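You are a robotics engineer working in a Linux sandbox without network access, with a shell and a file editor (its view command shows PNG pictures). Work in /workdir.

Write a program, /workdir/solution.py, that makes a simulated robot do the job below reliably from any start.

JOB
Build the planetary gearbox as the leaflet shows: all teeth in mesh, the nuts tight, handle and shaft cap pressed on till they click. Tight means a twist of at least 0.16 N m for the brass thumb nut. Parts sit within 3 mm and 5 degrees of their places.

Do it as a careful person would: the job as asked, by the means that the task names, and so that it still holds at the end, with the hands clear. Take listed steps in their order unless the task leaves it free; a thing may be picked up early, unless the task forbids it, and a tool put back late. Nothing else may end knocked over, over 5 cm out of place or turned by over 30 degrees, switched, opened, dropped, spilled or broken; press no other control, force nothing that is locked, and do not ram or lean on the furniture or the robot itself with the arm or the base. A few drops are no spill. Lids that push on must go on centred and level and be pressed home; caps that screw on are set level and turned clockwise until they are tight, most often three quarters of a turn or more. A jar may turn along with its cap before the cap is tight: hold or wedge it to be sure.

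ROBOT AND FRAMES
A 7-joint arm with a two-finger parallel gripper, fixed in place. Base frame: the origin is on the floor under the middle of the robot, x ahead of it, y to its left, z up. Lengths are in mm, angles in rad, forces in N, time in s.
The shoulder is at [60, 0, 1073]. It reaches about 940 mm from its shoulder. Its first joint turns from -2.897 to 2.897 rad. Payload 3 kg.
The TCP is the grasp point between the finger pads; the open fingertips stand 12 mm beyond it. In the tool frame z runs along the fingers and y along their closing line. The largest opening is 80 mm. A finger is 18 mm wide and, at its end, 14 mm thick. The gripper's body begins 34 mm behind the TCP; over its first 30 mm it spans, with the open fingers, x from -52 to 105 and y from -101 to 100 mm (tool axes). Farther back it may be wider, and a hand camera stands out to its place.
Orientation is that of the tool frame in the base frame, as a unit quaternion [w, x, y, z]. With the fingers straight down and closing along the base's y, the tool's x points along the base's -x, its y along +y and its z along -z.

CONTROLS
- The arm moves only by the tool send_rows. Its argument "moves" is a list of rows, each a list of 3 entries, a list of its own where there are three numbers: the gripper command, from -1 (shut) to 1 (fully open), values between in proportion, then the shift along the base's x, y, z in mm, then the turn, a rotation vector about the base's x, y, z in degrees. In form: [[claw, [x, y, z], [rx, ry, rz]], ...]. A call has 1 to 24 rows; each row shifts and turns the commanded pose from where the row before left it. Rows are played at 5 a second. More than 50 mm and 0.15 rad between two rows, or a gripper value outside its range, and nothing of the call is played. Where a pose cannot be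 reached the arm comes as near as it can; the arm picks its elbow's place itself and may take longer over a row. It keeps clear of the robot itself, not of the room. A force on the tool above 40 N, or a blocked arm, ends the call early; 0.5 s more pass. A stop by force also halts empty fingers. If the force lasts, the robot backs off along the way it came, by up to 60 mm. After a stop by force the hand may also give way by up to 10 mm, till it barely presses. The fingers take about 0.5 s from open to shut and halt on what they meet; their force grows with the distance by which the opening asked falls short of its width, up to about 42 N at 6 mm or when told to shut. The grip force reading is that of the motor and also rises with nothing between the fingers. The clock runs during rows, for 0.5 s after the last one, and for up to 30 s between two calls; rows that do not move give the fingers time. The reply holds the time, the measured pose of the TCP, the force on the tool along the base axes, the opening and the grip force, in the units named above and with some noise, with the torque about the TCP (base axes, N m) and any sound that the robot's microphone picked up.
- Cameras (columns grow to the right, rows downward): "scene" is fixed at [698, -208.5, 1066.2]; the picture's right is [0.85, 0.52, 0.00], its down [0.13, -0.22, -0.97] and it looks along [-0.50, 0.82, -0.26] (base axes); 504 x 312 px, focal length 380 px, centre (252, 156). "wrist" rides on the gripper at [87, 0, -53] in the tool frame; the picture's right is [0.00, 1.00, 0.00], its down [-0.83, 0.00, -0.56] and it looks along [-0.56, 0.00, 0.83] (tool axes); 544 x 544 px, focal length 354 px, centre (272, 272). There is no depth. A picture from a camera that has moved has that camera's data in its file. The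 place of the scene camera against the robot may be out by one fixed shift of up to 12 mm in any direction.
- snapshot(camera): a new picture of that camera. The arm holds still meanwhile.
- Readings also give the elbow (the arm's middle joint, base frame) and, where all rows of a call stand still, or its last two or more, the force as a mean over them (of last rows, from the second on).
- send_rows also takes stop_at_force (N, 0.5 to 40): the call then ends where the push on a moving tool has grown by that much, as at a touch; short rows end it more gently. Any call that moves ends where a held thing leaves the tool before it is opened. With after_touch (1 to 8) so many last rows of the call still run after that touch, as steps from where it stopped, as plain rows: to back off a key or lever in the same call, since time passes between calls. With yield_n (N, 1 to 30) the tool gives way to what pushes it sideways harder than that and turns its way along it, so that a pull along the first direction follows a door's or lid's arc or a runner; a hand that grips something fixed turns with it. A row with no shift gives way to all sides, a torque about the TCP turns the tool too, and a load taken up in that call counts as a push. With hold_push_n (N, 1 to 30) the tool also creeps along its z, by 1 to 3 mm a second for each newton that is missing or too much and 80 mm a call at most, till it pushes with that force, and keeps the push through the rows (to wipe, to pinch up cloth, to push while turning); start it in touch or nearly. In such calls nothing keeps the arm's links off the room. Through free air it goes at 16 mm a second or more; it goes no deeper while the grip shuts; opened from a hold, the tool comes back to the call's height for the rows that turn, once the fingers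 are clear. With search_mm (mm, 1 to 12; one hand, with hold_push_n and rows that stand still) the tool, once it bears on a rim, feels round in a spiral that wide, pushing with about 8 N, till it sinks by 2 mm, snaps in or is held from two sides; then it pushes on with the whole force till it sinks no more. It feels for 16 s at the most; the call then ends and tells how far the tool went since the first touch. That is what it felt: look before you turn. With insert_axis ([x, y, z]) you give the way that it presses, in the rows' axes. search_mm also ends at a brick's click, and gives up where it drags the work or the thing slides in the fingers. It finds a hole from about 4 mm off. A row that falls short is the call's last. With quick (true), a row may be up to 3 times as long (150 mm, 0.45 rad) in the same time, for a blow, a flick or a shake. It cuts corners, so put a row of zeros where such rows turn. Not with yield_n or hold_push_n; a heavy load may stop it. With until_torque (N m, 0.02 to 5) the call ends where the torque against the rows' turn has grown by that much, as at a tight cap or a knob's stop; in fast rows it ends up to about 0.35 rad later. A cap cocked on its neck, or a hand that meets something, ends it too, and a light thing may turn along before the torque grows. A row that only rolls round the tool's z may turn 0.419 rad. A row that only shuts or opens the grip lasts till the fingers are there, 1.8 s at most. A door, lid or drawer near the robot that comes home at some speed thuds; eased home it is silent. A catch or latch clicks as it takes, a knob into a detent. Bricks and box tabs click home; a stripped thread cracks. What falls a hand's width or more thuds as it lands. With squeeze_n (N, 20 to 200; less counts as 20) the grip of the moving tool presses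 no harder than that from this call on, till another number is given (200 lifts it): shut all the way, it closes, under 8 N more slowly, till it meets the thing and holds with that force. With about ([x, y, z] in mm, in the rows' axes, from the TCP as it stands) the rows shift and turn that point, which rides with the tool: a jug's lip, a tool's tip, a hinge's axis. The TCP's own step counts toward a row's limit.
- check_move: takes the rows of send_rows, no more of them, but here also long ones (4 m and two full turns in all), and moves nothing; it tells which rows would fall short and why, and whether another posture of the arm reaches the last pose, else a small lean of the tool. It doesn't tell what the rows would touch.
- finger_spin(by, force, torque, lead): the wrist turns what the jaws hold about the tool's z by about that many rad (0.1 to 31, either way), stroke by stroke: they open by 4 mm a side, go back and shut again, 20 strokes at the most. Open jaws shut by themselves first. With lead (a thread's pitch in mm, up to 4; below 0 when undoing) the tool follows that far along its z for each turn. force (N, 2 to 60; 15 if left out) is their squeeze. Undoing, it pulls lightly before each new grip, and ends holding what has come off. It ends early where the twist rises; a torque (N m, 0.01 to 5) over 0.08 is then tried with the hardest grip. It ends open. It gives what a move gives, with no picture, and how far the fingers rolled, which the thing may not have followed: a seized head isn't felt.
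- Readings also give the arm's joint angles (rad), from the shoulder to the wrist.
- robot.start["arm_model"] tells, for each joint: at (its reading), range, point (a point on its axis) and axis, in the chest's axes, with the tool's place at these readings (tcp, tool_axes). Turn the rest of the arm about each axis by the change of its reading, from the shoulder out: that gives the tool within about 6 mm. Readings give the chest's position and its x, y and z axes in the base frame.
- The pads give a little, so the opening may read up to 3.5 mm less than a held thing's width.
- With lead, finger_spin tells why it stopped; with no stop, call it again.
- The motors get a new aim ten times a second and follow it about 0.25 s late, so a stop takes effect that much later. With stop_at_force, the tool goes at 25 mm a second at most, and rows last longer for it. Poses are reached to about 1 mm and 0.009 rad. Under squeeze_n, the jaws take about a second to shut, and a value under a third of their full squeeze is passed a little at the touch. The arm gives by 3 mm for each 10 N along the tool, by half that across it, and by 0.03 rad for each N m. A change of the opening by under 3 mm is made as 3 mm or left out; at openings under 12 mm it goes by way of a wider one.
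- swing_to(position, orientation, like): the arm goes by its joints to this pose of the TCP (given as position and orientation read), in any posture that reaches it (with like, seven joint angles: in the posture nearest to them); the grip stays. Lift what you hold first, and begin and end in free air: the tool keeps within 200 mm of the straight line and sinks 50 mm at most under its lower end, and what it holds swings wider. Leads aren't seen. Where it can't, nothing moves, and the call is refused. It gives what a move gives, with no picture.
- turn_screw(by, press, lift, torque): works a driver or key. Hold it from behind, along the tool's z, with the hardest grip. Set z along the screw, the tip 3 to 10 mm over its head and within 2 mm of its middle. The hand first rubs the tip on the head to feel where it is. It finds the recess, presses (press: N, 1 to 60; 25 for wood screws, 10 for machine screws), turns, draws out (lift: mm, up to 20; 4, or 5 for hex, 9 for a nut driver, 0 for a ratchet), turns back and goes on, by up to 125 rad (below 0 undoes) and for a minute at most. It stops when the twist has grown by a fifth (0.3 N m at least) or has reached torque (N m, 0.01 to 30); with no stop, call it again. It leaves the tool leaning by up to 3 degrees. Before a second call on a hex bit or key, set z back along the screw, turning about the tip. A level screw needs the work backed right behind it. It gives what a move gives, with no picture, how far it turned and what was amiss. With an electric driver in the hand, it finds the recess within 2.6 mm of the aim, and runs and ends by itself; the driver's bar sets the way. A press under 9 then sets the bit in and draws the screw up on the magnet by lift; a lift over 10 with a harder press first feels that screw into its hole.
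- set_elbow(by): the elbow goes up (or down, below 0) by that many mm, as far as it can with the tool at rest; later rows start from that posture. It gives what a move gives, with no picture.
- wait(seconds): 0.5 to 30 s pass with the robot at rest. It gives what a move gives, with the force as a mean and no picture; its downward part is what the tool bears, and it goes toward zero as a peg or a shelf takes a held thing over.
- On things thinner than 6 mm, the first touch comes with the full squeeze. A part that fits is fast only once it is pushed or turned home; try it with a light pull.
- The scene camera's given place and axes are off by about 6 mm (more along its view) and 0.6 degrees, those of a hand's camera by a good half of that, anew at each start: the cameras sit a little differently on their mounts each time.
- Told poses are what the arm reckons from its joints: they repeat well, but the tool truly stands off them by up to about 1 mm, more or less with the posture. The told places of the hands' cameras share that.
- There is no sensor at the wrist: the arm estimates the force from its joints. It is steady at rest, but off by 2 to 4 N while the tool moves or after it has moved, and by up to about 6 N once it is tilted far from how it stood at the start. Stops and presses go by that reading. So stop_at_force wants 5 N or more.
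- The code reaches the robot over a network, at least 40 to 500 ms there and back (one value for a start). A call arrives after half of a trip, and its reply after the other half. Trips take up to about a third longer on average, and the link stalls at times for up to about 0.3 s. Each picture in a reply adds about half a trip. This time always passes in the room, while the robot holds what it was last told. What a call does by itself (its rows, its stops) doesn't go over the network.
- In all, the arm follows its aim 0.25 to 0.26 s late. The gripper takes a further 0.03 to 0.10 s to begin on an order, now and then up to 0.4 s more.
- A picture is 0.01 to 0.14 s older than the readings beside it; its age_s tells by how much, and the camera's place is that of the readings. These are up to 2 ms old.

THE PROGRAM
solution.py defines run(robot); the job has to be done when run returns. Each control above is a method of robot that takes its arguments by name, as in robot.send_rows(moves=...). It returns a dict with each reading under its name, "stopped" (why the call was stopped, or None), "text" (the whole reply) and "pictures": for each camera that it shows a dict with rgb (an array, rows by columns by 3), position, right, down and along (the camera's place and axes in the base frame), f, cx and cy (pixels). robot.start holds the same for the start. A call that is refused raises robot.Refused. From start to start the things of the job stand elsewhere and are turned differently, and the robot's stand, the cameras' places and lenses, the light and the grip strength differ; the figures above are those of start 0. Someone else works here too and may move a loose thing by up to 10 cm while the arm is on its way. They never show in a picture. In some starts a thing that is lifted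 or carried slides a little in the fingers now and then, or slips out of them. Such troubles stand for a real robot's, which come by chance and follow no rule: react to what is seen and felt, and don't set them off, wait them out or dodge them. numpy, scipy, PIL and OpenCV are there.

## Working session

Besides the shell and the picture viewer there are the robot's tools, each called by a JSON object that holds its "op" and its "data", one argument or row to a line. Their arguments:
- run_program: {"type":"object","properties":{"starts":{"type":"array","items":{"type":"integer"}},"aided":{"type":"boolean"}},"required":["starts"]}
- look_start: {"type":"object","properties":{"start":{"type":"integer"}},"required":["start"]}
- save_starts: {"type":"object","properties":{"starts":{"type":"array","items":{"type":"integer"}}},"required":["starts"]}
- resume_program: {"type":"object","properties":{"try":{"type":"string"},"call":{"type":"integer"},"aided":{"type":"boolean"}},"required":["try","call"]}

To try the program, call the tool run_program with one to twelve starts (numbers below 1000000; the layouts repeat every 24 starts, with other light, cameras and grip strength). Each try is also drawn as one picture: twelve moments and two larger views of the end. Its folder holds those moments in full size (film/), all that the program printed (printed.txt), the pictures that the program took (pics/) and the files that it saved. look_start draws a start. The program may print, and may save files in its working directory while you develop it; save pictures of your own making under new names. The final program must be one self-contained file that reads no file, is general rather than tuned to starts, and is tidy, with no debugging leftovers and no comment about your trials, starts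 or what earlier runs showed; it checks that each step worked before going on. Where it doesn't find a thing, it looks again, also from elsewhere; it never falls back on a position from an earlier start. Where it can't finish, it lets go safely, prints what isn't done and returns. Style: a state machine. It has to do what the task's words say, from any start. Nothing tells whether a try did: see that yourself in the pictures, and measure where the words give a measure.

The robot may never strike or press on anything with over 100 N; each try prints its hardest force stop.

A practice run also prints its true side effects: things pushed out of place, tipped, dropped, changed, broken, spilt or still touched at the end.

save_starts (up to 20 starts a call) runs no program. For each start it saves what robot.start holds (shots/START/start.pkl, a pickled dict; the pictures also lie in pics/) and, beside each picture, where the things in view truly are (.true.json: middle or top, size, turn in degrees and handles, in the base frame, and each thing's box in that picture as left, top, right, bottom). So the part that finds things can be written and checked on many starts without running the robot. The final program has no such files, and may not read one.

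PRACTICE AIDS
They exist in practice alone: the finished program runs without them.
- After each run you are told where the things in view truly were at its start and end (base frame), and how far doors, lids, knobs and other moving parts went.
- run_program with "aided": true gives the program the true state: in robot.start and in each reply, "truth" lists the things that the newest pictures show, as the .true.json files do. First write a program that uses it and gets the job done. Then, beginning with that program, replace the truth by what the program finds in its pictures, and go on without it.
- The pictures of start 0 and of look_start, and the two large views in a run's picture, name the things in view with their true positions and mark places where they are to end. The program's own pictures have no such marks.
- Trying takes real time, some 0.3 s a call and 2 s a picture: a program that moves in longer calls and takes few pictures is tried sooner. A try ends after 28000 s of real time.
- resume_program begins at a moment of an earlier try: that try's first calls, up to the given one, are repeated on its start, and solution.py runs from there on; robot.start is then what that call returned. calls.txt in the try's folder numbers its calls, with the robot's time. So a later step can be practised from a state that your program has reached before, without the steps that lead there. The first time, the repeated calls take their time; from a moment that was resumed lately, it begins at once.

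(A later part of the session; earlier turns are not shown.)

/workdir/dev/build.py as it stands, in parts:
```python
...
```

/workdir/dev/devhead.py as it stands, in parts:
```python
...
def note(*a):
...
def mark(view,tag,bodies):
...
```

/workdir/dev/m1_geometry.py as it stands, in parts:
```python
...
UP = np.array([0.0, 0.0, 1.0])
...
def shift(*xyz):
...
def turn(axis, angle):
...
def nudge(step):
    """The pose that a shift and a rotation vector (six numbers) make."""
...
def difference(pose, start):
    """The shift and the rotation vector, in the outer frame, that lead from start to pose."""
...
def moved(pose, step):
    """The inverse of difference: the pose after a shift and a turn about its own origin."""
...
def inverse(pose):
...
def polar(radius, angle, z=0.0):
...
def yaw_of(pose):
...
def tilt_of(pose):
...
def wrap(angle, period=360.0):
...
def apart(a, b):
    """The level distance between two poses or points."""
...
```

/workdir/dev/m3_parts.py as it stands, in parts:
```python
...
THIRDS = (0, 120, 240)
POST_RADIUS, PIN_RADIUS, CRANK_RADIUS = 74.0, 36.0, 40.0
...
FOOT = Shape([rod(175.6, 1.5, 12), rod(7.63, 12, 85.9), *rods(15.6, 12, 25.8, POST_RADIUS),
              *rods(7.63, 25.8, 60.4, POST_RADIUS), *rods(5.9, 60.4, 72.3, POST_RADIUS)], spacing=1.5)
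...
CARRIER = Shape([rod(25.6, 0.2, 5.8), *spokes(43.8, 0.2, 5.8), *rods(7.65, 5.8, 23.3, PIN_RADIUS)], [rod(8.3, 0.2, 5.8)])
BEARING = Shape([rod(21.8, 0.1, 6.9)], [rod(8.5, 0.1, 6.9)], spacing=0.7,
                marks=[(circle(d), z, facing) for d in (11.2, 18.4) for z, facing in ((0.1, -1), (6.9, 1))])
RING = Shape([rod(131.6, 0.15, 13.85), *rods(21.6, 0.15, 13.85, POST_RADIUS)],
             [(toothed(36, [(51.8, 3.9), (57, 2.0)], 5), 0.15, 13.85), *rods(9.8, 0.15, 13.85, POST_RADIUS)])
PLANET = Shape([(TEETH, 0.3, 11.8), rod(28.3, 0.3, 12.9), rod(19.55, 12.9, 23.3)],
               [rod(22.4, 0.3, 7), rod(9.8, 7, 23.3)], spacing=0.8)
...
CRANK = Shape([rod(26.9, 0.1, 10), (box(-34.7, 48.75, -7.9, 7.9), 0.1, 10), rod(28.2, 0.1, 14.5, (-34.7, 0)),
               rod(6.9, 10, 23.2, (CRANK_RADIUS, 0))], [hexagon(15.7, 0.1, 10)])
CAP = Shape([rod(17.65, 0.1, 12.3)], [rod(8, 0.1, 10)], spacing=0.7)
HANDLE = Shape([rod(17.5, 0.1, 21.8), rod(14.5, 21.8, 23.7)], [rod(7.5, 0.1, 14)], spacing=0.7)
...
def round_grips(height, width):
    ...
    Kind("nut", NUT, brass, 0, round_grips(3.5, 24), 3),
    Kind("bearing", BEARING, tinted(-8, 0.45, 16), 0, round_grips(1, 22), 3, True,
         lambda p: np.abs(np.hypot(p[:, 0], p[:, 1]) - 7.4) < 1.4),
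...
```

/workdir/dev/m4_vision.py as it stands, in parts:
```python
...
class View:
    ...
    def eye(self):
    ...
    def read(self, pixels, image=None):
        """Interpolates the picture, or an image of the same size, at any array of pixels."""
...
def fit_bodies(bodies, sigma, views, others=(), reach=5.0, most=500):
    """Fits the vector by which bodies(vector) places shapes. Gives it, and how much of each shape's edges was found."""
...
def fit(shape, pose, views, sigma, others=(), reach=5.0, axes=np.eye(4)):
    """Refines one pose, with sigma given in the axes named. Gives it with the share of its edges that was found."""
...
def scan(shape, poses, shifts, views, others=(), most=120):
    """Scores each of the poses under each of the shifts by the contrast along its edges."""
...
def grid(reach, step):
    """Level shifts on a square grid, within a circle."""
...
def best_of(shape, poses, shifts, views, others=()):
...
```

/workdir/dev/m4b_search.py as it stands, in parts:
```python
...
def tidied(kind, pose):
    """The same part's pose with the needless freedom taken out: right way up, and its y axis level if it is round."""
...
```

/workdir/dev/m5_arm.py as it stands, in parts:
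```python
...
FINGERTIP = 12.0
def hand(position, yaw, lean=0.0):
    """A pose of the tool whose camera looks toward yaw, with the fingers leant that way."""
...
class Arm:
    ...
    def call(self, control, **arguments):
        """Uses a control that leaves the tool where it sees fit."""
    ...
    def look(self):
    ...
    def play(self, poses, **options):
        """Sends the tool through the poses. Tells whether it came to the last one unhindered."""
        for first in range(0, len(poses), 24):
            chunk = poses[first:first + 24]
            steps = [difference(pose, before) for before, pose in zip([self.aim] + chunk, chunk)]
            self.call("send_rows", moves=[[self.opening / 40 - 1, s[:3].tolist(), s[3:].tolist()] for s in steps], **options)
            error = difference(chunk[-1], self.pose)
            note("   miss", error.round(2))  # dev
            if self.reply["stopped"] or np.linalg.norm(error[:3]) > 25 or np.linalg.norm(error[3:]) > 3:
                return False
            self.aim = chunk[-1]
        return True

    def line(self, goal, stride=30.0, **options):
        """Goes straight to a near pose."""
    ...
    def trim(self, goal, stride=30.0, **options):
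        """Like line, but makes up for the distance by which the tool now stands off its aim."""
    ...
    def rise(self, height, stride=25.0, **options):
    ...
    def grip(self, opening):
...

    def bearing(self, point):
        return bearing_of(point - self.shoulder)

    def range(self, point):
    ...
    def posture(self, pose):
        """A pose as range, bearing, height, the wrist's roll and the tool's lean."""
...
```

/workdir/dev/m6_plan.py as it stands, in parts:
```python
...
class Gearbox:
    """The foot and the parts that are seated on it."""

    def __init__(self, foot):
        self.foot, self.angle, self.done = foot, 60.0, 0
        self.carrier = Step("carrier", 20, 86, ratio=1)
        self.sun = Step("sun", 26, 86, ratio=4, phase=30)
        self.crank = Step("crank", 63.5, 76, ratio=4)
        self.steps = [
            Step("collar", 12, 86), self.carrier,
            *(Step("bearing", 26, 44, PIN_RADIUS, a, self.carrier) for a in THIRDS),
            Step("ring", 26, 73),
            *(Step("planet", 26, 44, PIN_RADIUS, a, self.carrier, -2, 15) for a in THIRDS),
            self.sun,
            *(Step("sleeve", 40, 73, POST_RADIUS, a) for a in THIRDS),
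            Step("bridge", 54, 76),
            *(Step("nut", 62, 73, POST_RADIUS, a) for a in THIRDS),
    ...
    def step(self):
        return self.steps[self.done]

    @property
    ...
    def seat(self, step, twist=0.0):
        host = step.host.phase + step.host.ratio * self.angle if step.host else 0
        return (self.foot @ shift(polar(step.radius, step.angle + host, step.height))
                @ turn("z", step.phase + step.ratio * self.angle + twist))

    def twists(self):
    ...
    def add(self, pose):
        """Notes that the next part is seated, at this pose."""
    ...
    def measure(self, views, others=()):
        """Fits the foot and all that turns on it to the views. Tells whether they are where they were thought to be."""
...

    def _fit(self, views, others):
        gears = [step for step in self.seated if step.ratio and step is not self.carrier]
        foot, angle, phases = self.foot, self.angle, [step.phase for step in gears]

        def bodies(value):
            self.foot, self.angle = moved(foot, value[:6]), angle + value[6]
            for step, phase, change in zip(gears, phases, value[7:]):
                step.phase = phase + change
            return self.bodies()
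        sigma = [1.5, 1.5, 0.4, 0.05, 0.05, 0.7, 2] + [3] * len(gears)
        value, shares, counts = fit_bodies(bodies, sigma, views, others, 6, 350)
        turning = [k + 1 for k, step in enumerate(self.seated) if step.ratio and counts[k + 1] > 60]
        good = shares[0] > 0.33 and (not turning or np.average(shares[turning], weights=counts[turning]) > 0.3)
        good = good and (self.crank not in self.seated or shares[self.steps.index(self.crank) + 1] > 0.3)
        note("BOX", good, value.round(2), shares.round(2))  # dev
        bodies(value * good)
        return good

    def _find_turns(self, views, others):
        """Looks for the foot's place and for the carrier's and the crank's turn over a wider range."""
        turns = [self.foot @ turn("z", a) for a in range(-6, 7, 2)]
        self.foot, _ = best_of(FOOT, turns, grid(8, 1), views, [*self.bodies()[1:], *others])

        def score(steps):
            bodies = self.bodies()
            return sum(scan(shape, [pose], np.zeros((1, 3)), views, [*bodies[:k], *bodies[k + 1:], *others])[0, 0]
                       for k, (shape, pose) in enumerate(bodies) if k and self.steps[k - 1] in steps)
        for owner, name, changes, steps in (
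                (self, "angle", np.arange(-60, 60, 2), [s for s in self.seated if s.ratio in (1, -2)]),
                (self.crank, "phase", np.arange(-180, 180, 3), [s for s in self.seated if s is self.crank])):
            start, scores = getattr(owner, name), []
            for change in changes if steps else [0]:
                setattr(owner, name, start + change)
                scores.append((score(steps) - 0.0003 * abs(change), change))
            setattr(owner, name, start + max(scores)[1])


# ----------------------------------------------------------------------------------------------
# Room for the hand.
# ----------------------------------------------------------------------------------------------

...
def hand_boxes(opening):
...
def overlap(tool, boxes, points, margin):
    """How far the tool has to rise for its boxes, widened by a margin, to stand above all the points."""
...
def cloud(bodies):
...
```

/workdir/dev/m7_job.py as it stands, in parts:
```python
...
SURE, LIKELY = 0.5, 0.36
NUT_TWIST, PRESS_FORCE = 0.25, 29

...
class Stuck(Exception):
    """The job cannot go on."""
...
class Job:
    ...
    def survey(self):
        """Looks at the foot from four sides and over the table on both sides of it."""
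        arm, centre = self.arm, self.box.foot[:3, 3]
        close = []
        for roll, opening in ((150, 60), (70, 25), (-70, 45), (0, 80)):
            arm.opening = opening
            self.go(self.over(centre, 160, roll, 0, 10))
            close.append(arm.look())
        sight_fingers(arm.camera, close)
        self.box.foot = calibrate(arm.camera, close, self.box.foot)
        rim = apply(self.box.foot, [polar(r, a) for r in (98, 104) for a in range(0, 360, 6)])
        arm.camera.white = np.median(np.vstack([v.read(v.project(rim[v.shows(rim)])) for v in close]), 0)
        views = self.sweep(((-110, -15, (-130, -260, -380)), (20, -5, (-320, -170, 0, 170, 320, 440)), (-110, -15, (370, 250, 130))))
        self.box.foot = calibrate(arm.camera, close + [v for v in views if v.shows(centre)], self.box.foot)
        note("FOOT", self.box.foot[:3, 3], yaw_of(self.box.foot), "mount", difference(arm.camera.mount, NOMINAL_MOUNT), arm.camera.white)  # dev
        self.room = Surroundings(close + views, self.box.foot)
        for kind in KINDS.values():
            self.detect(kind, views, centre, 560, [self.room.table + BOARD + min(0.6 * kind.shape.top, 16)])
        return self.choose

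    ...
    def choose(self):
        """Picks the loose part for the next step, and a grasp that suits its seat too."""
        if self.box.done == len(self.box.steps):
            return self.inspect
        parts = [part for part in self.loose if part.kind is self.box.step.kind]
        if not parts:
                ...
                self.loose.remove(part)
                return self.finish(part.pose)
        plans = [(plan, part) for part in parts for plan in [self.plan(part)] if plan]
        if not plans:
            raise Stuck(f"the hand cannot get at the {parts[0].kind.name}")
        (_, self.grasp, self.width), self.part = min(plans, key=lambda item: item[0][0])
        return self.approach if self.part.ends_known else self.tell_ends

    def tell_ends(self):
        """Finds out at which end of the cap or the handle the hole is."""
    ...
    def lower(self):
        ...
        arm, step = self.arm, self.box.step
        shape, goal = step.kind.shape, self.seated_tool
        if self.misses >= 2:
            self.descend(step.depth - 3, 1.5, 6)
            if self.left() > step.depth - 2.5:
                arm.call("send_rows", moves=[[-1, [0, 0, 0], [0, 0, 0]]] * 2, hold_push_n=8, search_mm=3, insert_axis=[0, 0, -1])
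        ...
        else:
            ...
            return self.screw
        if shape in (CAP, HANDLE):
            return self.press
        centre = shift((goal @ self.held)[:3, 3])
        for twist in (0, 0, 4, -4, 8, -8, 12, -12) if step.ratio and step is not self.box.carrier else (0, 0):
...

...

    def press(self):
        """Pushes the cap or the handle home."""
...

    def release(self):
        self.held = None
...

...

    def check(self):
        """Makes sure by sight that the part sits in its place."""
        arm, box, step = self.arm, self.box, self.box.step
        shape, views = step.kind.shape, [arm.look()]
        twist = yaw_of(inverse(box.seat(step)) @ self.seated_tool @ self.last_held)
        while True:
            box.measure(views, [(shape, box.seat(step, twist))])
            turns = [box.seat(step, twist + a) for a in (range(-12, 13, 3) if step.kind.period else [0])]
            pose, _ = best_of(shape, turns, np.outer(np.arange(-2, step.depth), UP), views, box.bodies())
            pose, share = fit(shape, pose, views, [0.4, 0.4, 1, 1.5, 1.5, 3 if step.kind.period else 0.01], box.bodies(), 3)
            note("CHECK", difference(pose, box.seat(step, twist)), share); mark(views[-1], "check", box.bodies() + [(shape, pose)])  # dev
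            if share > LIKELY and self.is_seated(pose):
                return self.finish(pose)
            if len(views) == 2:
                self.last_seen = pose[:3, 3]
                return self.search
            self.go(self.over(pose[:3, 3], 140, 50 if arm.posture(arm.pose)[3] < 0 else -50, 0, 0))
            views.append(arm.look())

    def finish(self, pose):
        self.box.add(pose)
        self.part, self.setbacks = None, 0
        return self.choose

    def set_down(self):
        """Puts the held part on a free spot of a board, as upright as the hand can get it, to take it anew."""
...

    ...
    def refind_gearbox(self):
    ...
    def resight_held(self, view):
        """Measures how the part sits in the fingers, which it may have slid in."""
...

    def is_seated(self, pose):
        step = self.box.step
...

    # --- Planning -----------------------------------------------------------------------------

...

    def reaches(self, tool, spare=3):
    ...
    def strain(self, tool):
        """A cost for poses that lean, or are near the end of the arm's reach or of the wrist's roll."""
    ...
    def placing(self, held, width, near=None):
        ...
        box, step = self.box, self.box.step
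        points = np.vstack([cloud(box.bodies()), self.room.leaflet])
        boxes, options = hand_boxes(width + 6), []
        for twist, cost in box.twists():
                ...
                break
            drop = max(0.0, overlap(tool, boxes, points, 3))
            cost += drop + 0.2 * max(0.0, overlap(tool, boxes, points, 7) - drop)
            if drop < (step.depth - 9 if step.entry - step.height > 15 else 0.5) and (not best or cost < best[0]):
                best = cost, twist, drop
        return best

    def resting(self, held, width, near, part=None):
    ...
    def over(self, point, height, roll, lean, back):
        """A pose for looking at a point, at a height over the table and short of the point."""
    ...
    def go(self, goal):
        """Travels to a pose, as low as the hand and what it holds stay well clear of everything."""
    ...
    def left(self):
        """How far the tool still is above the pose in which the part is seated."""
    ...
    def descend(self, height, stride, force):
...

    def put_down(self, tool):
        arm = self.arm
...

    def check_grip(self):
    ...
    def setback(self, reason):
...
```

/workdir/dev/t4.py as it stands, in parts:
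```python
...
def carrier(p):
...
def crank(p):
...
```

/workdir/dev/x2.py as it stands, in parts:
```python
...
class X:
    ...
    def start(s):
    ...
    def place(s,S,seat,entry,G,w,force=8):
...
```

```bash
cd /workdir; grep -v "VIEW" runs/020_start3/log.txt | cut -c1-170 | sed -n 14,60p
```

```text
send_rows {'hold_push_n': 12, 'yield_n': 2} t207.6 p[495.5, 638.1, 785.2] F[-0.1, 2.6, 10.9] T[0.16, 0.0, -0.18] gap20.7 q7 0.29 mean force: [0.03, 2.45, 8.93]
M 12 carrier [-0.8  0.6  2.6] [ 0.3 13.4 -1.3] 0.76 b-pin [ 0.4 -0.2 -3.8] tilt [-0.3 10.9  0. ] 0.74 tool [-1.2  9.9  0. ] F [ 2.6  0.4 10.9] T [ 0.02 -0.16 -0.18] tip [
send_rows {'hold_push_n': 17, 'yield_n': 2} t210.4 p[495.7, 637.6, 782.0] F[-0.8, 1.4, 16.2] T[0.11, -0.06, -0.07] gap20.7 q7 0.28 mean force: [-0.47, 1.72, 15.0]
M 17 carrier [-0.9  0.5  2.6] [ 0.2 13.6 -1.7] 0.71 b-pin [ 0.5 -0.2 -5.7] tilt [-0.  10.7  0. ] 0.75 tool [-1.1  9.6  0. ] F [ 1.3  1.  16.2] T [-0.05 -0.12 -0.07] tip [
send_rows {'hold_push_n': 17, 'yield_n': 2} t213.2 p[496.0, 637.5, 781.6] F[-1.0, 1.0, 16.8] T[0.09, -0.06, -0.08] gap20.7 q7 0.28 mean force: [-1.01, 1.04, 16.88]
M 17 carrier [-1.   0.5  2.6] [ 0.3 13.6 -2. ] 0.69 b-pin [ 0.5 -0.2 -5.8] tilt [-0. 11.  0.] 0.75 tool [-1.1  9.6  0. ] F [ 0.9  1.1 16.8] T [-0.05 -0.1  -0.08] tip [ 0.
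send_rows {} t215.6 p[496.0, 637.3, 782.0] F[-0.1, 0.0, -0.3] T[0.12, 0.06, -0.15] gap31.7 q7 0.28 mean force: [-0.18, 0.04, 0.11]
   miss [ 0.   0.2 -0.4  0.   0.   0. ]
M open carrier [-0.6  0.6  1.6] [-0.3  7.2 -3.6] 0.75 b-pin [ 0.4 -0.1 -6. ] tilt [-0.4  6.   0. ] 0.71 tool [-1.1  9.6  0. ] F [-0.   0.1 -0.3] T [ 0.07 -0.11 -0.15] tip
send_rows {} t217.3 p[494.0, 634.5, 775.4] F[-1.5, 0.9, 1.0] T[0.04, -0.11, 0.01] gap31.7 q7 0.28 out of reach, approached as far as the arm can: row 2 (row 2: the arm is
   miss [ 2.07  8.68 26.39 -2.33  1.11  0.16]
send_rows {} t218.3 p[493.8, 634.7, 775.3] F[-1.8, 1.3, 1.0] T[0.05, -0.1, 0.0] gap20.7 q7 0.29 mean force: [-1.7, 1.14, 0.96]
   miss [ 0.2  -0.2   0.1  -0.11 -0.04  0.  ]
send_rows {} t219.2 p[493.5, 634.4, 777.4] F[-0.8, -0.3, 0.7] T[0.1, -0.11, -0.08] gap20.7 q7 0.28 out of reach, approached as far as the arm can: row 1 (row 1: the arm i
   miss [ 2.66  7.47 21.   -2.4   0.96  0.18]
M over carrier [-0.3  0.6  1.9] [-1.3  6.3 -0.3] 0.71 b-pin [ 0.4 -0.2 -5.6] tilt [-1.6  8.2  0. ] 0.66 tool [-0.7 10.8  0. ] F [-0.4  0.8  0.7] T [-0.1  -0.11 -0.08] tip
send_rows {'hold_push_n': 10, 'yield_n': 2} t221.8 p[493.9, 635.0, 773.2] F[-0.8, 2.3, 9.6] T[0.13, -0.01, -0.04] gap20.7 q7 0.29 mean force: [0.07, 3.51, 6.39] | out of 
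M 10 carrier [-0.9  0.7  2.5] [-0.3 13.3 -0.5] 0.69 b-pin [ 0.4 -0.3 -5.7] tilt [-1.3  8.8  0. ] 0.7 tool [-0.9 10.3  0. ] F [2.2 1.1 9.6] T [ 0.   -0.13 -0.04] tip [ -0.
send_rows {'hold_push_n': 24, 'yield_n': 2} t225.4 p[494.4, 634.8, 771.5] F[-1.7, 2.6, 24.2] T[0.05, -0.25, 0.03] gap20.7 q7 0.29 mean force: [-0.69, 3.59, 22.3]
M 24 carrier [-0.6  0.5  2.3] [-0.  13.  -0.9] 0.7 b-pin [ 0.3 -0.2 -7.5] tilt [-0.3 12.7  0. ] 0.62 tool [-1.8 10.7  0. ] F [ 2.4  2.  24.2] T [-0.24 -0.08  0.03] tip [ 
send_rows {'hold_push_n': 24, 'yield_n': 2} t228.9 p[494.4, 634.8, 771.5] F[-1.0, 3.8, 23.7] T[0.05, -0.27, 0.03] gap20.7 q7 0.29 mean force: [-1.44, 2.73, 23.98]
M 24 carrier [-0.6  0.5  2.2] [-0.  13.  -0.9] 0.7 b-pin [ 0.3 -0.2 -7.4] tilt [-0.3 12.7  0. ] 0.62 tool [-1.9 10.7  0. ] F [ 3.7  1.4 23.7] T [-0.26 -0.08  0.03] tip [ 
send_rows {'hold_push_n': 24, 'yield_n': 2} t232.6 p[494.3, 634.8, 771.5] F[-1.3, 3.2, 25.2] T[0.03, -0.26, 0.05] gap20.7 q7 0.29 mean force: [-1.0, 3.7, 23.77]
M 24 carrier [-0.7  0.4  2.3] [-0.  12.9 -0.9] 0.71 b-pin [ 0.4 -0.2 -7.5] tilt [-0.2 12.6  0. ] 0.63 tool [-1.9 10.7  0. ] F [ 3.   1.7 25.2] T [-0.25 -0.06  0.05] tip [
send_rows {'hold_push_n': 28, 'yield_n': 2} t235.8 p[494.3, 634.7, 771.4] F[1.8, 8.1, 25.0] T[0.05, -0.21, 0.01] gap20.7 q7 0.29 mean force: [-0.52, 4.89, 26.77] | out of
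M 28 carrier [-0.8  0.7  2.3] [-0.  12.9 -0.9] 0.7 b-pin [ 0.4 -0.2 -7.2] tilt [-1.8 11.3  0. ] 0.73 tool [-2.3 10.9  0. ] F [ 8.3 -0.9 25. ] T [-0.2  -0.07  0.01] tip [ 
send_rows {} t237.2 p[494.1, 634.7, 771.3] F[3.4, 13.3, 19.2] T[-0.15, -0.07, 0.11] gap20.7 q7 0.28 
   miss [ 0.15  0.48  2.55  0.16 -0.08 -0.14]
M back carrier [-1.   0.7  2.4] [-0.1 12.9 -0.7] 0.71 b-pin [ 0.4 -0.2 -7.2] tilt [-1.7 11.4  0. ] 0.73 tool [-2.3 11.   0. ] F [13.6 -1.9 19.2] T [-0.09  0.14  0.11] tip
send_rows {} t238.6 p[494.1, 634.7, 771.3] F[2.1, 11.1, 20.1] T[-0.12, -0.11, 0.12] gap20.7 q7 0.28 mean force: [2.11, 11.1, 20.04]
   miss [ 0.15  0.48  2.55  0.2  -0.18 -0.13]
M grip carrier [-1.   0.7  2.4] [-0.1 12.9 -0.7] 0.71 b-pin [ 0.3 -0.2 -7.2] tilt [-1.7 11.4  0. ] 0.73 tool [-2.2 11.1  0. ] F [11.3 -0.8 20.1] T [-0.12  0.11  0.12] tip
send_rows {} t241.0 p[493.9, 632.6, 775.6] F[0.4, 8.6, 22.2] T[-0.62, -0.08, -0.22] gap20.7 q7 0.27 
   miss [-0.1  -0.5   1.51  1.08 -0.1  -0.12]
M level carrier [-0.3  0.4  0.1] [1.5 2.6 0.5] 0.62 b-pin [ 0.6 -0.9 -7.6] tilt [-0.8  1.9  0. ] 0.61 tool [-2.2 -1.   0. ] F [ 8.6  0.6 22.2] T [-0.15  0.61 -0.22] tip [
send_rows {} t243.0 p[493.9, 632.8, 776.1] F[-0.3, 0.5, 3.3] T[0.01, -0.09, -0.08] gap20.7 q7 0.27 mean force: [-0.37, 0.52, 3.17]
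   miss [-0.1  -0.7   1.01  1.23 -0.17 -0.12]
M open carrier [-0.2  0.5  0.5] [1.2 2.7 0.4] 0.62 b-pin [ 0.4 -0.7 -7.4] tilt [-0.6  1.9  0. ] 0.61 tool [-2.1 -0.9  0. ] F [0.5 0.4 3.3] T [-0.09 -0.02 -0.08] tip [ -1.
send_rows {} t245.0 p[491.8, 628.4, 787.3] F[0.1, 5.2, -0.6] T[0.13, 0.1, -0.29] gap20.7 q7 0.26 
   miss [ 2.    3.7  19.81  0.65 -0.89 -0.04]
send_rows {} t246.8 p[491.8, 628.4, 787.1] F[1.1, 0.2, 1.0] T[0.05, 0.13, -0.22] gap59.7 q7 0.26 mean force: [1.0, 0.66, 0.99]
   miss [ 2.    3.7  20.01  0.65 -0.89 -0.04]
M up carrier [-0.7  0.5  0.4] [-0.1 -0.1  0.2] 0.64 b-pin [ 0.2 -0.5 -6.8] tilt [-0.2  7.3  0. ] 0.69 tool [-1.3 -1.4  0. ] F [ 0.3 -1.1  1. ] T [ 0.13 -0.03 -0.22] tip [
```

```bash
cd /workdir; grep "out of reach" runs/020_start3/log.txt | cut -c90-600; grep -c "out of reach" runs/01[0-9]_start3/log.txt runs/008*/log.txt; grep "send_rows" runs/019_start3/log.txt | tail -2 | cut -c1-500; tail -3 runs/019_start3/log.txt | cut -c1-200
```

```text
 q7 0.28 out of reach, approached as far as the arm can: row 2 (row 2: the arm is stretched; short by 5.0 mm and 0.017 rad)
7 q7 0.28 out of reach, approached as far as the arm can: row 1 (row 1: the arm is stretched; short by 3.0 mm and 0.0 rad)
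6] T[0.13, -0.01, -0.04] gap20.7 q7 0.29 mean force: [0.07, 3.51, 6.39] | out of reach, approached as far as the arm can: row 7 (row 7: the arm is stretched; short by 0.0 mm and 0.0 rad)
0] T[0.05, -0.21, 0.01] gap20.7 q7 0.29 mean force: [-0.52, 4.89, 26.77] | out of reach, approached as far as the arm can: row 10 (row 10: the arm is stretched; short by 0.0 mm and 0.0 rad)
runs/010_start3/log.txt:0
runs/011_start3/log.txt:0
runs/012_start3/log.txt:0
runs/013_start3/log.txt:0
runs/014_start3/log.txt:0
runs/015_start3/log.txt:0
runs/016_start3/log.txt:0
runs/017_start3/log.txt:0
runs/018_start3/log.txt:0
runs/019_start3/log.txt:0
runs/008_start3/log.txt:0
runs/008_start5/log.txt:0
send_rows {} t233.2 p[490.1, 597.6, 819.6] F[0.1, 2.5, -0.3] T[-0.14, -0.06, -0.07] gap25.6 q7 0.15 mean force: [0.24, 2.52, -0.26]
send_rows {} t234.5 p[489.4, 594.7, 823.4] F[-0.5, 1.1, 1.9] T[-0.1, 0.01, -0.19] gap25.6 q7 0.15 
   miss [ 0.9   3.   11.2   0.67 -0.31 -0.1 ]
VIEW 17
M up foot [-0.06  0.1  -0.34] 0.78 bearing-top [ -0.07  -0.25 -15.37] tilt [-2.1  1.5  0. ] 0.72 [-0.5  1.1  1.9] [-0.1, 0.01, -0.19] slid [-1.93  0.91  1.64]
```

```bash
cd /workdir
cat dev/m1_geometry.py | sed -n 1,99p
```

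```text
import functools
import itertools

import cv2
import numpy as np
from scipy import ndimage
from scipy.spatial.transform import Rotation

# ----------------------------------------------------------------------------------------------
# Geometry. Poses are 4 x 4 matrices, lengths are in mm and angles in degrees.
# ----------------------------------------------------------------------------------------------

UP = np.array([0.0, 0.0, 1.0])


def unit(v):
    v = np.asarray(v, float)
    return v / np.maximum(np.linalg.norm(v, axis=-1, keepdims=True), 1e-12)


def shift(*xyz):
    pose = np.eye(4)
    pose[:3, 3] = xyz[0] if len(xyz) == 1 else xyz
    return pose


def turn(axis, angle):
    pose = np.eye(4)
    axis = np.eye(3)["xyz".index(axis)] if isinstance(axis, str) else unit(axis)
    pose[:3, :3] = Rotation.from_rotvec(axis * angle, degrees=True).as_matrix()
    return pose


def nudge(step):
    """The pose that a shift and a rotation vector (six numbers) make."""
    pose = shift(step[:3])
    pose[:3, :3] = Rotation.from_rotvec(step[3:6], degrees=True).as_matrix()
    return pose


def difference(pose, start):
    """The shift and the rotation vector, in the outer frame, that lead from start to pose."""
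    rotation = Rotation.from_matrix(pose[:3, :3] @ start[:3, :3].T).as_rotvec(degrees=True)
    return np.r_[pose[:3, 3] - start[:3, 3], rotation]


def moved(pose, step):
    """The inverse of difference: the pose after a shift and a turn about its own origin."""
    result = nudge(np.r_[0, 0, 0, step[3:6]]) @ pose
    result[:3, 3] = pose[:3, 3] + step[:3]
    return result


def inverse(pose):
    result = np.eye(4)
    result[:3, :3] = pose[:3, :3].T
    result[:3, 3] = -pose[:3, :3].T @ pose[:3, 3]
    return result


def apply(pose, points):
    return np.asarray(points, float) @ pose[:3, :3].T + pose[:3, 3]


def polar(radius, angle, z=0.0):
    return np.array([radius * np.cos(np.radians(angle)), radius * np.sin(np.radians(angle)), z])


def bearing_of(vector):
    return float(np.degrees(np.arctan2(vector[1], vector[0])))


def yaw_of(pose):
    return bearing_of(pose[:3, 0])


def tilt_of(pose):
    return float(np.degrees(np.arccos(np.clip(pose[2, 2], -1, 1))))


def wrap(angle, period=360.0):
    return (angle + period / 2) % period - period / 2


def apart(a, b):
    """The level distance between two poses or points."""
    a, b = (np.asarray(v)[:2, 3] if np.ndim(v) == 2 else np.asarray(v)[:2] for v in (a, b))
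    return float(np.linalg.norm(a - b))


def level(pose):
    """The same pose with its z axis set upright."""
    return moved(pose, np.r_[0, 0, 0, swing(pose[:3, 2], UP)])


def swing(a, b):
    """The shortest rotation vector that takes direction a to direction b."""
    normal = np.cross(a, b)
    return unit(normal) * np.degrees(np.arctan2(np.linalg.norm(normal), np.dot(a, b)))
```

```bash
cd /workdir; python - <<'E'
import re
def sub(path,a,b):
    s=open(path).read(); assert s.count(a)==1,(path,a,s.count(a)); open(path,'w').write(s.replace(a,b))
p='dev/m5_arm.py'
sub(p,'np.linalg.norm(error[:3]) > 25','np.linalg.norm(error[:3]) > 8')
sub(p,'''    def bearing(self, point):''','''    def push(self, force, seconds, direction):
        """Pushes with a steady force, giving way sideways. A push of a few newtons eases off after a hard one."""
        still = [[self.opening / 40 - 1, [0, 0, 0], [0, 0, 0]]] * round(5 * seconds)
        return self.call("send_rows", moves=still, hold_push_n=force, yield_n=2, insert_axis=list(map(float, direction)))

    def bearing(self, point):''')

p='dev/m6_plan.py'
sub(p,'''    """The foot and the parts that are seated on it."""

    def __init__(self, foot):
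        self.foot, self.angle, self.done = foot, 60.0, 0
''','''    """The foot and the parts that are seated on it.

    The carrier is loose on the shaft. Its tip points to the side that is down and is as long as the tilt.
    """

    def __init__(self, foot):
        self.foot, self.angle, self.tip, self.done = foot, 60.0, np.zeros(3), 0
''')
sub(p,'''        return (self.foot @ shift(polar(step.radius, step.angle + host, step.height))
                @ turn("z", step.phase + step.ratio * self.angle + twist))
''','''        base = self.rocked(self.tip) if self.carrier in (step, step.host) else self.foot
        return base @ shift(polar(step.radius, step.angle + host, step.height)) @ turn("z", step.phase + step.ratio * self.angle + twist)

    def rocked(self, tip):
        """The foot's frame, rocked over the collar's edge as the carrier is at a tip."""
        pivot = 11 * tip / max(np.linalg.norm(tip), 1) + 24 * UP
        return self.foot @ shift(pivot) @ nudge(np.r_[0, 0, 0, np.cross(UP, tip)]) @ shift(-pivot)

    def motion(self, tip, turned=0.0):
        """What moves all that rides on the carrier when it takes another tip and turns."""
        return self.foot @ turn("z", turned) @ inverse(self.foot) @ self.rocked(tip) @ inverse(self.rocked(self.tip))

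    def pressed_tip(self):
        """The carrier's tip while the next part is pushed on: under a bearing, its arm lies on the foot."""
        return polar(13.2, self.angle + self.step.angle) if self.step.kind.shape is BEARING else self.tip
''')
s=open(p).read()
a=s.index('    def _fit(self, views, others):'); b=s.index('# ----',a)
s=s[:a]+'''    def _fit(self, views, others):
        gears = [step for step in self.seated if step.ratio and step is not self.carrier]
        foot, angle, tip, phases = self.foot, self.angle, self.tip, [step.phase for step in gears]

        def bodies(value):
            self.foot, self.angle, self.tip = moved(foot, value[:6]), angle + value[6], tip + np.r_[value[7:9], 0]
            for step, phase, change in zip(gears, phases, value[9:]):
                step.phase = phase + change
            return self.bodies()
        sigma = [1.5, 1.5, 0.4, 0.05, 0.05, 0.7, 2] + [0.01 if self.sun in self.seated else 1] * 2 + [3] * len(gears)
        value, shares, counts = fit_bodies(bodies, sigma, views, others, 6, 350)
        turning = [k + 1 for k, step in enumerate(self.seated) if step.ratio and counts[k + 1] > 60]
        good = shares[0] > 0.33 and (not turning or np.average(shares[turning], weights=counts[turning]) > 0.42)
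        good = good and (self.crank not in self.seated or shares[self.steps.index(self.crank) + 1] > 0.3)
        note("BOX", good, value.round(2), shares.round(2), "angle", round(self.angle, 1), "tip", self.tip)  # dev
        bodies(value * good)
        return good

    def _find_turns(self, views, others):
        """Looks over a wider range for the foot's place, the carrier's turn and tip and the crank's turn."""
        turns = [self.foot @ turn("z", a) for a in range(-6, 7, 2)]
        self.foot, _ = best_of(FOOT, turns, grid(8, 1), views, [*self.bodies()[1:], *others])

        def take_best(states, shapes):
            def score(state):
                self.angle, self.tip, self.crank.phase = state
                bodies = self.bodies()
                return sum(scan(shape, [pose], np.zeros((1, 3)), views, [*bodies[:k], *bodies[k + 1:], *others])[0, 0]
                           for k, (shape, pose) in enumerate(bodies) if shape in shapes)
            score(max(states, key=score))
        if self.carrier in self.seated:
            tips = [] if self.sun in self.seated else [polar(size, a) for size in (3.5, 7.5) for a in range(0, 360, 30)]
            take_best([(self.angle + a, 0 * UP, self.crank.phase) for a in range(-60, 60, 2)]
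                      + [(self.angle + a, tip, self.crank.phase) for a in (-4, 0, 4) for tip in tips], (CARRIER, PLANET))
        if self.step.host is self.carrier and self.step.angle:
            take_best([(self.angle + a, self.tip, self.crank.phase) for a in THIRDS], (self.step.kind.shape,))
        if self.crank in self.seated:
            take_best([(self.angle, self.tip, self.crank.phase + a) for a in range(-180, 180, 3)], (CRANK,))


'''+s[b:]
open(p,'w').write(s)
sub(p,'''        return self.steps[self.done]
''','''        return self.steps[min(self.done, len(self.steps) - 1)]
''')

p='dev/m7_job.py'
sub(p,'''                return self.finish(part.pose)
        plans =''','''                return self.finish(part.pose)
            if self.is_started(part.pose):
                self.loose.remove(part)
                self.part = part
                return self.press
        if self.box.step.kind.shape in (BEARING, RING) and (np.linalg.norm(self.box.tip) > 2 or self.carrier_turn()):
            return self.steer
        plans =''')
sub(p,'''        shape, goal = step.kind.shape, self.seated_tool
        if self.misses >= 2:''','''        shape, goal = step.kind.shape, self.seated_tool
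        if shape in PRESSED:
            return self.start
        if self.misses >= 2:''')
sub(p,'''        if shape in (CAP, HANDLE):
            return self.press
        centre =''','''        centre =''')
s=open(p).read()
a=s.index('    def press(self):'); b=s.index('    def release(self):')
s=s[:a]+'''    def start(self):
        """Pushes a bearing, the cap or the handle on until it stays there, following the carrier if that tips."""
        arm, box, step = self.arm, self.box, self.box.step
        self.descend(step.depth - 1.8, 1.5, 8)
        self.rock(box.pressed_tip())
        seat, touch = box.seat(step), arm.pose
        for force in (10, 14, 17):
            if np.linalg.norm(arm.pose[:3, 3] - touch[:3, 3]) < 6:
                arm.push(force, 1.2, -seat[:3, 2])
                self.check_grip()
        arm.push(4, 1.6, -seat[:3, 2])
        view = arm.look()
        self.resight_held(view)
        note("STARTED", self.misfit(arm.pose @ self.held)); mark(view, "start", box.bodies() + [(step.kind.shape, view.tool @ self.held)])  # dev
        if self.misfit(arm.pose @ self.held)[1] > step.depth - 2.4:
            self.rock(0.55 * box.tip)
            return self.back_off
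        self.held = None
        arm.grip(self.width + 10)
        arm.line(shift(18 * seat[:3, 2]) @ arm.aim, 6)
        box.tip = 0.55 * box.tip
        return self.press

    def press(self):
        """Pushes the started part home with the fingertips."""
        arm, box, step = self.arm, self.box, self.box.step
        shape, plan = step.kind.shape, self.pressing(arm.pose)
        if not plan:
            self.setback("the hand cannot press it home")
            return self.steer if shape is BEARING else self.press
        arm.opening, touch = PRESSED[shape], plan[1]
        self.go(shift(0, 0, step.depth + 18) @ box.seat(step) @ touch)
        pose, share = self.sight_on_seat([arm.look()])
        aside, height, tilt = self.misfit(pose)
        if share < LIKELY - 0.06 or aside > 2.5 or tilt > 12:
            self.last_seen = pose[:3, 3]
            return self.search
        for clearance in (9, 3, 0.5):
            arm.trim(box.seat(step) @ shift(0, 0, height + clearance) @ touch, 6, stop_at_force=12)
        self.rock(box.pressed_tip())
        seat = box.seat(step)
        self.seated_tool, self.last_held = seat @ touch, inverse(touch)
        for force in (23, 30, 30):
            self.fastened |= "click" in arm.push(force, 2.4, -seat[:3, 2])["text"]
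            note("PRESSED", self.left(), self.fastened)  # dev
            if self.fastened or shape is BEARING and self.left() < 0.3:
                break
        arm.push(4, 1.6, -seat[:3, 2])
        arm.line(shift((step.depth + 4) * seat[:3, 2]) @ arm.aim, 5)
        box.tip = 0.55 * box.tip
        return self.retreat

    def steer(self):
        """Takes the carrier by a pin, sets it level and turns it to where the next step needs it."""
        arm, box = self.arm, self.box
        self.setback("the carrier does not stay where it is put")
        turned = self.carrier_turn()
        on_pin = self.steering(turned)
        arm.opening = 18
        self.go(shift(0, 0, 28) @ box.seat(box.carrier) @ on_pin)
        before = box.seat(box.carrier) @ on_pin
        if not box.measure([arm.look()]) or apart(before, box.seat(box.carrier) @ on_pin) > 12:
            self.refind_gearbox()
            return self.choose
        if all([arm.trim(box.seat(box.carrier) @ shift(0, 0, height) @ on_pin, 6, stop_at_force=8) for height in (13, 0)]):
            if np.linalg.norm(box.tip) > 2:
                arm.grip(0)
                self.rock(0 * UP)
            arm.grip(12)
            if turned:
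                angles = np.linspace(0, turned + np.copysign(3, turned), 2 + abs(turned) // 6)[1:]
                arm.play([box.motion(box.tip, angle) @ arm.aim for angle in angles])
                box.angle += turned
        arm.grip(18)
        arm.rise(40, 10)
        box.measure([arm.look()])
        return self.choose

'''+s[b:]
a=s.index('    def check(self):'); b=s.index('    def set_down(self):')
s=s[:a]+'''    def check(self):
        """Makes sure by sight that the part sits in its place."""
        arm, box, step = self.arm, self.box, self.box.step
        views = [arm.look()]
        twist = yaw_of(inverse(box.seat(step)) @ self.seated_tool @ self.last_held)
        while True:
            pose, share = self.sight_on_seat(views, twist)
            if share > LIKELY and self.is_seated(pose):
                return self.finish(pose)
            if share > LIKELY and self.is_started(pose):
                self.setback("it does not go home")
                return self.press
            if len(views) == 2:
                self.last_seen = pose[:3, 3]
                return self.search
            self.go(self.over(pose[:3, 3], 140, 50 if arm.posture(arm.pose)[3] < 0 else -50, 0, 0))
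            views.append(arm.look())

    def finish(self, pose):
        self.box.add(pose)
        self.part, self.setbacks, self.fastened = None, 0, False
        return self.choose

'''+s[b:]
a=s.index('    def is_seated(self, pose):'); b=s.index('    # --- Planning')
s=s[:a]+'''    def sight_on_seat(self, views, twist=0.0):
        """Measures the gearbox and the next part, somewhere on the way down to its seat. Gives its pose and the fit's share."""
        box, step = self.box, self.box.step
        shape, period = step.kind.shape, step.kind.period
        box.measure(views, [(shape, box.seat(step, twist))])
        turns = [box.seat(step, twist + a) for a in (range(-12, 13, 3) if period else [0])]
        pose, _ = best_of(shape, turns, np.outer(np.arange(-2, step.depth, 0.7), turns[0][:3, 2]), views, box.bodies())
        pose, share = fit(shape, pose, views, [0.4, 0.4, 1, 1.5, 1.5, 3 if period else 0.01], box.bodies(), 3)
        note("ON SEAT", difference(pose, box.seat(step, twist)), share); mark(views[-1], "check", box.bodies() + [(shape, pose)])  # dev
        return pose, share

    def misfit(self, pose):
        """How far the next part stands aside from its seat's axis and above its seat, and its tilt."""
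        error = inverse(self.box.seat(self.box.step)) @ tidied(self.box.step.kind, pose)
        return np.linalg.norm(error[:2, 3]), error[2, 3], tilt_of(error)

    def is_seated(self, pose):
        aside, height, tilt = self.misfit(pose)
        return aside < 2.2 and -2.2 < height < (1.3 if self.box.step.kind.shape in PRESSED else 2.2) and tilt < 4.5

    def is_started(self, pose):
        aside, height, tilt = self.misfit(pose)
        return self.box.step.kind.shape in PRESSED and aside < 2.2 and -2.2 < height < self.box.step.depth - 1 and tilt < 10

'''+s[b:]
open(p,'w').write(s)
sub(p,'''NUT_TWIST, PRESS_FORCE = 0.25, 29''','''NUT_TWIST = 0.25
PRESSED = {BEARING: 12, CAP: 0, HANDLE: 0}  # the push fits, and the opening of the fingers that press them home''')
sub(p,'''            drop = max(0.0, overlap(tool, boxes, points, 3))
            cost += drop + 0.2 * max(0.0, overlap(tool, boxes, points, 7) - drop)
            if drop < (step.depth - 9 if step.entry - step.height > 15 else 0.5) and (not best or cost < best[0]):
                best = cost, twist, drop
        return best
''','''            if step.kind.shape is BEARING:
                tool = box.motion(box.pressed_tip()) @ shift(0, 0, 6) @ tool
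                cost += self.strain(tool) if self.reaches(tool, 6) else np.inf
            drop = max(0.0, overlap(tool, boxes, points, 3))
            cost += drop + 0.2 * max(0.0, overlap(tool, boxes, points, 7) - drop)
            if drop < (step.depth - 9 if step.depth > 20 else 0.5) and cost < (best[0] if best else np.inf):
                best = cost, twist, drop
        return best

    def pressing(self, near=None, turned=0):
        """The cheapest way to press the next part home, as cost and the tool's pose on the seated part."""
        box, step = self.box, self.box.step
        shape = step.kind.shape
        points = np.vstack([cloud([body for body in box.bodies() if body[0] not in (CARRIER, BEARING)]), self.room.leaflet])
        options = []
        for yaw in range(0, 360, 10):
            touch = hand([0, 0, shape.top + FINGERTIP], yaw)
            tool = box.motion(box.pressed_tip(), turned) @ box.seat(step) @ touch
            if self.reaches(tool, 8) and self.reaches(shift(0, 0, 60) @ tool):
                away = 0 if near is None else abs(self.arm.posture(tool)[3] - self.arm.posture(near)[3])
                options.append((self.strain(tool) + 0.05 * away, touch, tool))
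        for cost, touch, tool in sorted(options, key=lambda option: option[0]):
            if overlap(tool, hand_boxes(PRESSED[shape] + 2), points, 4) < -2:
                return cost, touch
        return None

    def carrier_turn(self):
        """How far to turn the carrier: so that the next bearing can be pressed on, and at last as the leaflet shows it."""
        if self.box.step.kind.shape is not BEARING:
            turned = round(wrap(60 - self.box.angle, 120))
            return turned if abs(turned) > 8 and self.setbacks < 3 else 0
        best = None
        for turned in sorted(range(-180, 180, 15), key=abs):
            cost = 0.05 * abs(turned) + 4 * (turned != 0)
            plan = self.pressing(None, turned) if not best or cost + 3 < best[0] else None
            if plan and (not best or cost + plan[0] < best[0]):
                best = cost + plan[0], turned
        if not best:
            raise Stuck("the hand cannot press a bearing onto the carrier")
        return best[1]

    def steering(self, turned):
        """The best pose of the tool on the carrier, with a free pin between the fingers, to level and turn it from."""
        box, options = self.box, []
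        points = np.vstack([cloud([(FOOT, box.foot)] + [(part.kind.shape, part.pose) for part in self.loose]), self.room.leaflet])
        motions = [np.eye(4)] + [box.motion(0 * UP, angle) for angle in np.linspace(0, turned, 7)]
        for angle, yaw, lean in itertools.product(THIRDS, (0, 180, 25, -25, 155, 205), (0, 10, -10)):
            on_pin = turn("z", angle) @ hand([PIN_RADIUS, 0, 16.5], yaw, lean) @ shift(0, 0, -FINGERTIP)
            tools = [motion @ box.seat(box.carrier) @ on_pin for motion in motions]
            rolls = [self.arm.posture(tool)[3] for tool in tools]
            if all(self.reaches(tool) for tool in tools) and np.abs(np.diff(rolls)).max() < 90:
                busy = 50 * (box.step.kind.shape is BEARING and angle == box.step.angle and self.part is not None)
                options.append((max(map(self.strain, tools)) + 4 * (yaw % 180 > 0) + 0.2 * abs(lean) + busy, on_pin, tools))
        for _, on_pin, tools in sorted(options, key=lambda option: option[0]):
            if all(overlap(tool, hand_boxes(18), points, 3) < 0 for tool in tools):
                return on_pin
        raise Stuck("the hand cannot get at the carrier")
''')
sub(p,'''    def put_down(self, tool):''','''    def rock(self, tip):
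        """Moves the tool along with the carrier, from its present tip to another."""
        arm, box = self.arm, self.box
        if np.linalg.norm(tip - box.tip) > 0.5:
            arm.play([box.motion(between) @ arm.aim for between in np.linspace(box.tip, tip, 7)[1:]])
            box.tip = tip

    def put_down(self, tool):''')
sub(p,'''        points = np.vstack([cloud(box.bodies()), self.room.leaflet])
        boxes, options = hand_boxes(width + 6), []''','''        points = np.vstack([cloud(box.bodies()[:1 if step.kind.shape is BEARING else None]), self.room.leaflet])
        boxes, options = hand_boxes(width + (10 if step.kind.shape in PRESSED else 6)), []''')
sub('dev/m3_parts.py','round_grips(1, 22), 3, True,','round_grips(0, 22), 3, True,')
E
python dev/build.py
```

```text
2086 lines
```

{"op": "run_program", "data": {
  "starts": [3,5]
}}

```text
start 3: the program ran to its end; ended at 524 s after 287 calls; force stops 0; side effects: none; picture: runs/021_start3/film.png
truly, at the start (base frame, mm): gearbox foot middle [491.0, 598.0, 783.0], turned 53.0 degrees; thrust collar middle [248.0, 583.0, 752.0], turned 166.0 degrees; planet carrier middle [368.0, 705.0, 760.0], turned 122.0 degrees; ring gear middle [256.0, 844.0, 755.0], turned 145.0 degrees; planet bearing middle [158.0, 780.0, 755.0], turned -45.0 degrees; planet gear middle [91.0, 747.0, 760.0], turned -19.0 degrees; planet bearing middle [197.0, 741.0, 755.0], turned -45.0 degrees; planet gear middle [168.0, 677.0, 760.0], turned -45.0 degrees; planet bearing middle [235.0, 702.0, 755.0], turned -45.0 degrees; planet gear middle [221.0, 624.0, 760.0], turned -45.0 degrees; sun gear middle [675.0, 543.0, 773.0], turned 140.0 degrees; gearbox bridge middle [731.0, 402.0,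 758.0], turned -41.0 degrees; spacer sleeve middle [552.0, 335.0, 755.0], turned -135.0 degrees; spacer sleeve middle [591.0, 459.0, 755.0], turned 74.0 degrees; spacer sleeve middle [497.0, 394.0, 755.0], turned 125.0 degrees; gearbox crank middle [668.0, 287.0, 760.0], turned -41.0 degrees
truly, at the end (base frame, mm): gearbox foot middle [491.0, 598.0, 783.0], turned 53.0 degrees; planet carrier middle [489.0, 606.0, 772.0], turned -170.0 degrees; ring gear middle [259.0, 843.0, 755.0], turned 146.0 degrees; planet bearing middle [463.0, 575.0, 769.0], turned -63.0 degrees; planet gear middle [96.0, 744.0, 760.0], turned -19.0 degrees; planet bearing middle [484.0, 634.0, 769.0], turned -168.0 degrees; planet gear middle [173.0, 675.0, 760.0], turned -45.0 degrees; planet bearing middle [494.0, 624.0, 755.0], turned 137.0 degrees; planet gear middle [227.0, 622.0, 760.0], turned -45.0 degrees; sun gear middle [675.0, 543.0, 773.0], turned 140.0 degrees; gearbox bridge middle [731.0, 402.0, 758.0], turned -41.0 degrees; spacer sleeve middle [552.0, 335.0, 755.0], turned -135.0 degrees; spacer sleeve middle [591.0, 460.0, 755.0], turned 74.0 degrees; spacer sleeve middle [497.0, 394.0, 755.0], turned 125.0 degrees; gearbox crank middle [667.0, 287.0, 760.0], turned -41.0 degrees; brass thumb nut middle [493.0, 310.0, 754.0], turned -149.0 degrees
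Stopped: the hand cannot get at the bearing
Not fitted: bearing, ring, planet, planet, planet, sun, sleeve, sleeve, sleeve, bridge, nut, nut, nut, crank, cap, handle

start 5: the program ran to its end; ended at 1585 s after 557 calls; force stops 0; side effects: none; picture: runs/021_start5/film.png
truly, at the start (base frame, mm): gearbox foot middle [399.0, 561.0, 783.0], turned 144.0 degrees; thrust collar middle [210.0, 695.0, 752.0], turned -39.0 degrees; planet carrier middle [280.0, 732.0, 766.0], turned 135.0 degrees; ring gear middle [168.0, 800.0, 755.0], turned -45.0 degrees; planet gear middle [-23.0, 759.0, 752.0], turned 148.0 degrees; planet bearing middle [91.0, 706.0, 755.0], turned -45.0 degrees; planet gear middle [62.0, 642.0, 760.0], turned -45.0 degrees; planet bearing middle [130.0, 667.0, 755.0], turned -45.0 degrees; planet gear middle [96.0, 581.0, 760.0], turned 87.0 degrees; sun gear middle [576.0, 486.0, 773.0], turned 151.0 degrees; gearbox bridge middle [616.0, 362.0, 758.0], turned -45.0 degrees; spacer sleeve middle [436.0, 416.0, 755.0], turned 137.0 degrees; spacer sleeve middle [474.0, 208.0, 755.0], turned -87.0 degrees; spacer sleeve middle [512.0, 400.0, 755.0], turned 77.0 degrees; gearbox crank middle [545.0, 252.0, 760.0], turned -45.0 degrees; brass thumb nut middle [475.0, 265.0, 754.0], turned -52.0 degrees
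truly, at the end (base frame, mm): gearbox foot middle [398.0, 561.0, 783.0], turned 145.0 degrees; planet carrier middle [403.0, 567.0, 772.0], turned 148.0 degrees; ring gear middle [408.0, 560.0, 773.0], turned -95.0 degrees; planet gear middle [418.0, 591.0, 778.0], turned 124.0 degrees; planet gear middle [416.0, 529.0, 778.0], turned -55.0 degrees; planet gear middle [363.0, 562.0, 778.0], turned 35.0 degrees; sun gear middle [398.0, 561.0, 790.0], turned 156.0 degrees; gearbox bridge middle [391.0, 578.0, 798.0], turned 25.0 degrees; spacer sleeve middle [356.0, 500.0, 787.0], turned 130.0 degrees; spacer sleeve middle [472.0, 554.0, 787.0], turned -56.0 degrees; gearbox crank middle [520.0, 455.0, 760.0], turned 44.0 degrees; brass thumb nut middle [472.0, 554.0, 808.0], turned 35.0 degrees; brass thumb nut middle [356.0, 500.0, 808.0], turned -117.0 degrees; brass thumb nut middle [367.0, 628.0, 808.0], turned 154.0 degrees; crank handle middle [388.0, 375.0, 757.0], turned -57.0 degrees; shaft cap middle [465.0, 385.0, 754.0], turned -97.0 degrees
Stopped: crank: the gearbox cannot be made out
Not fitted: crank, cap, handle
```

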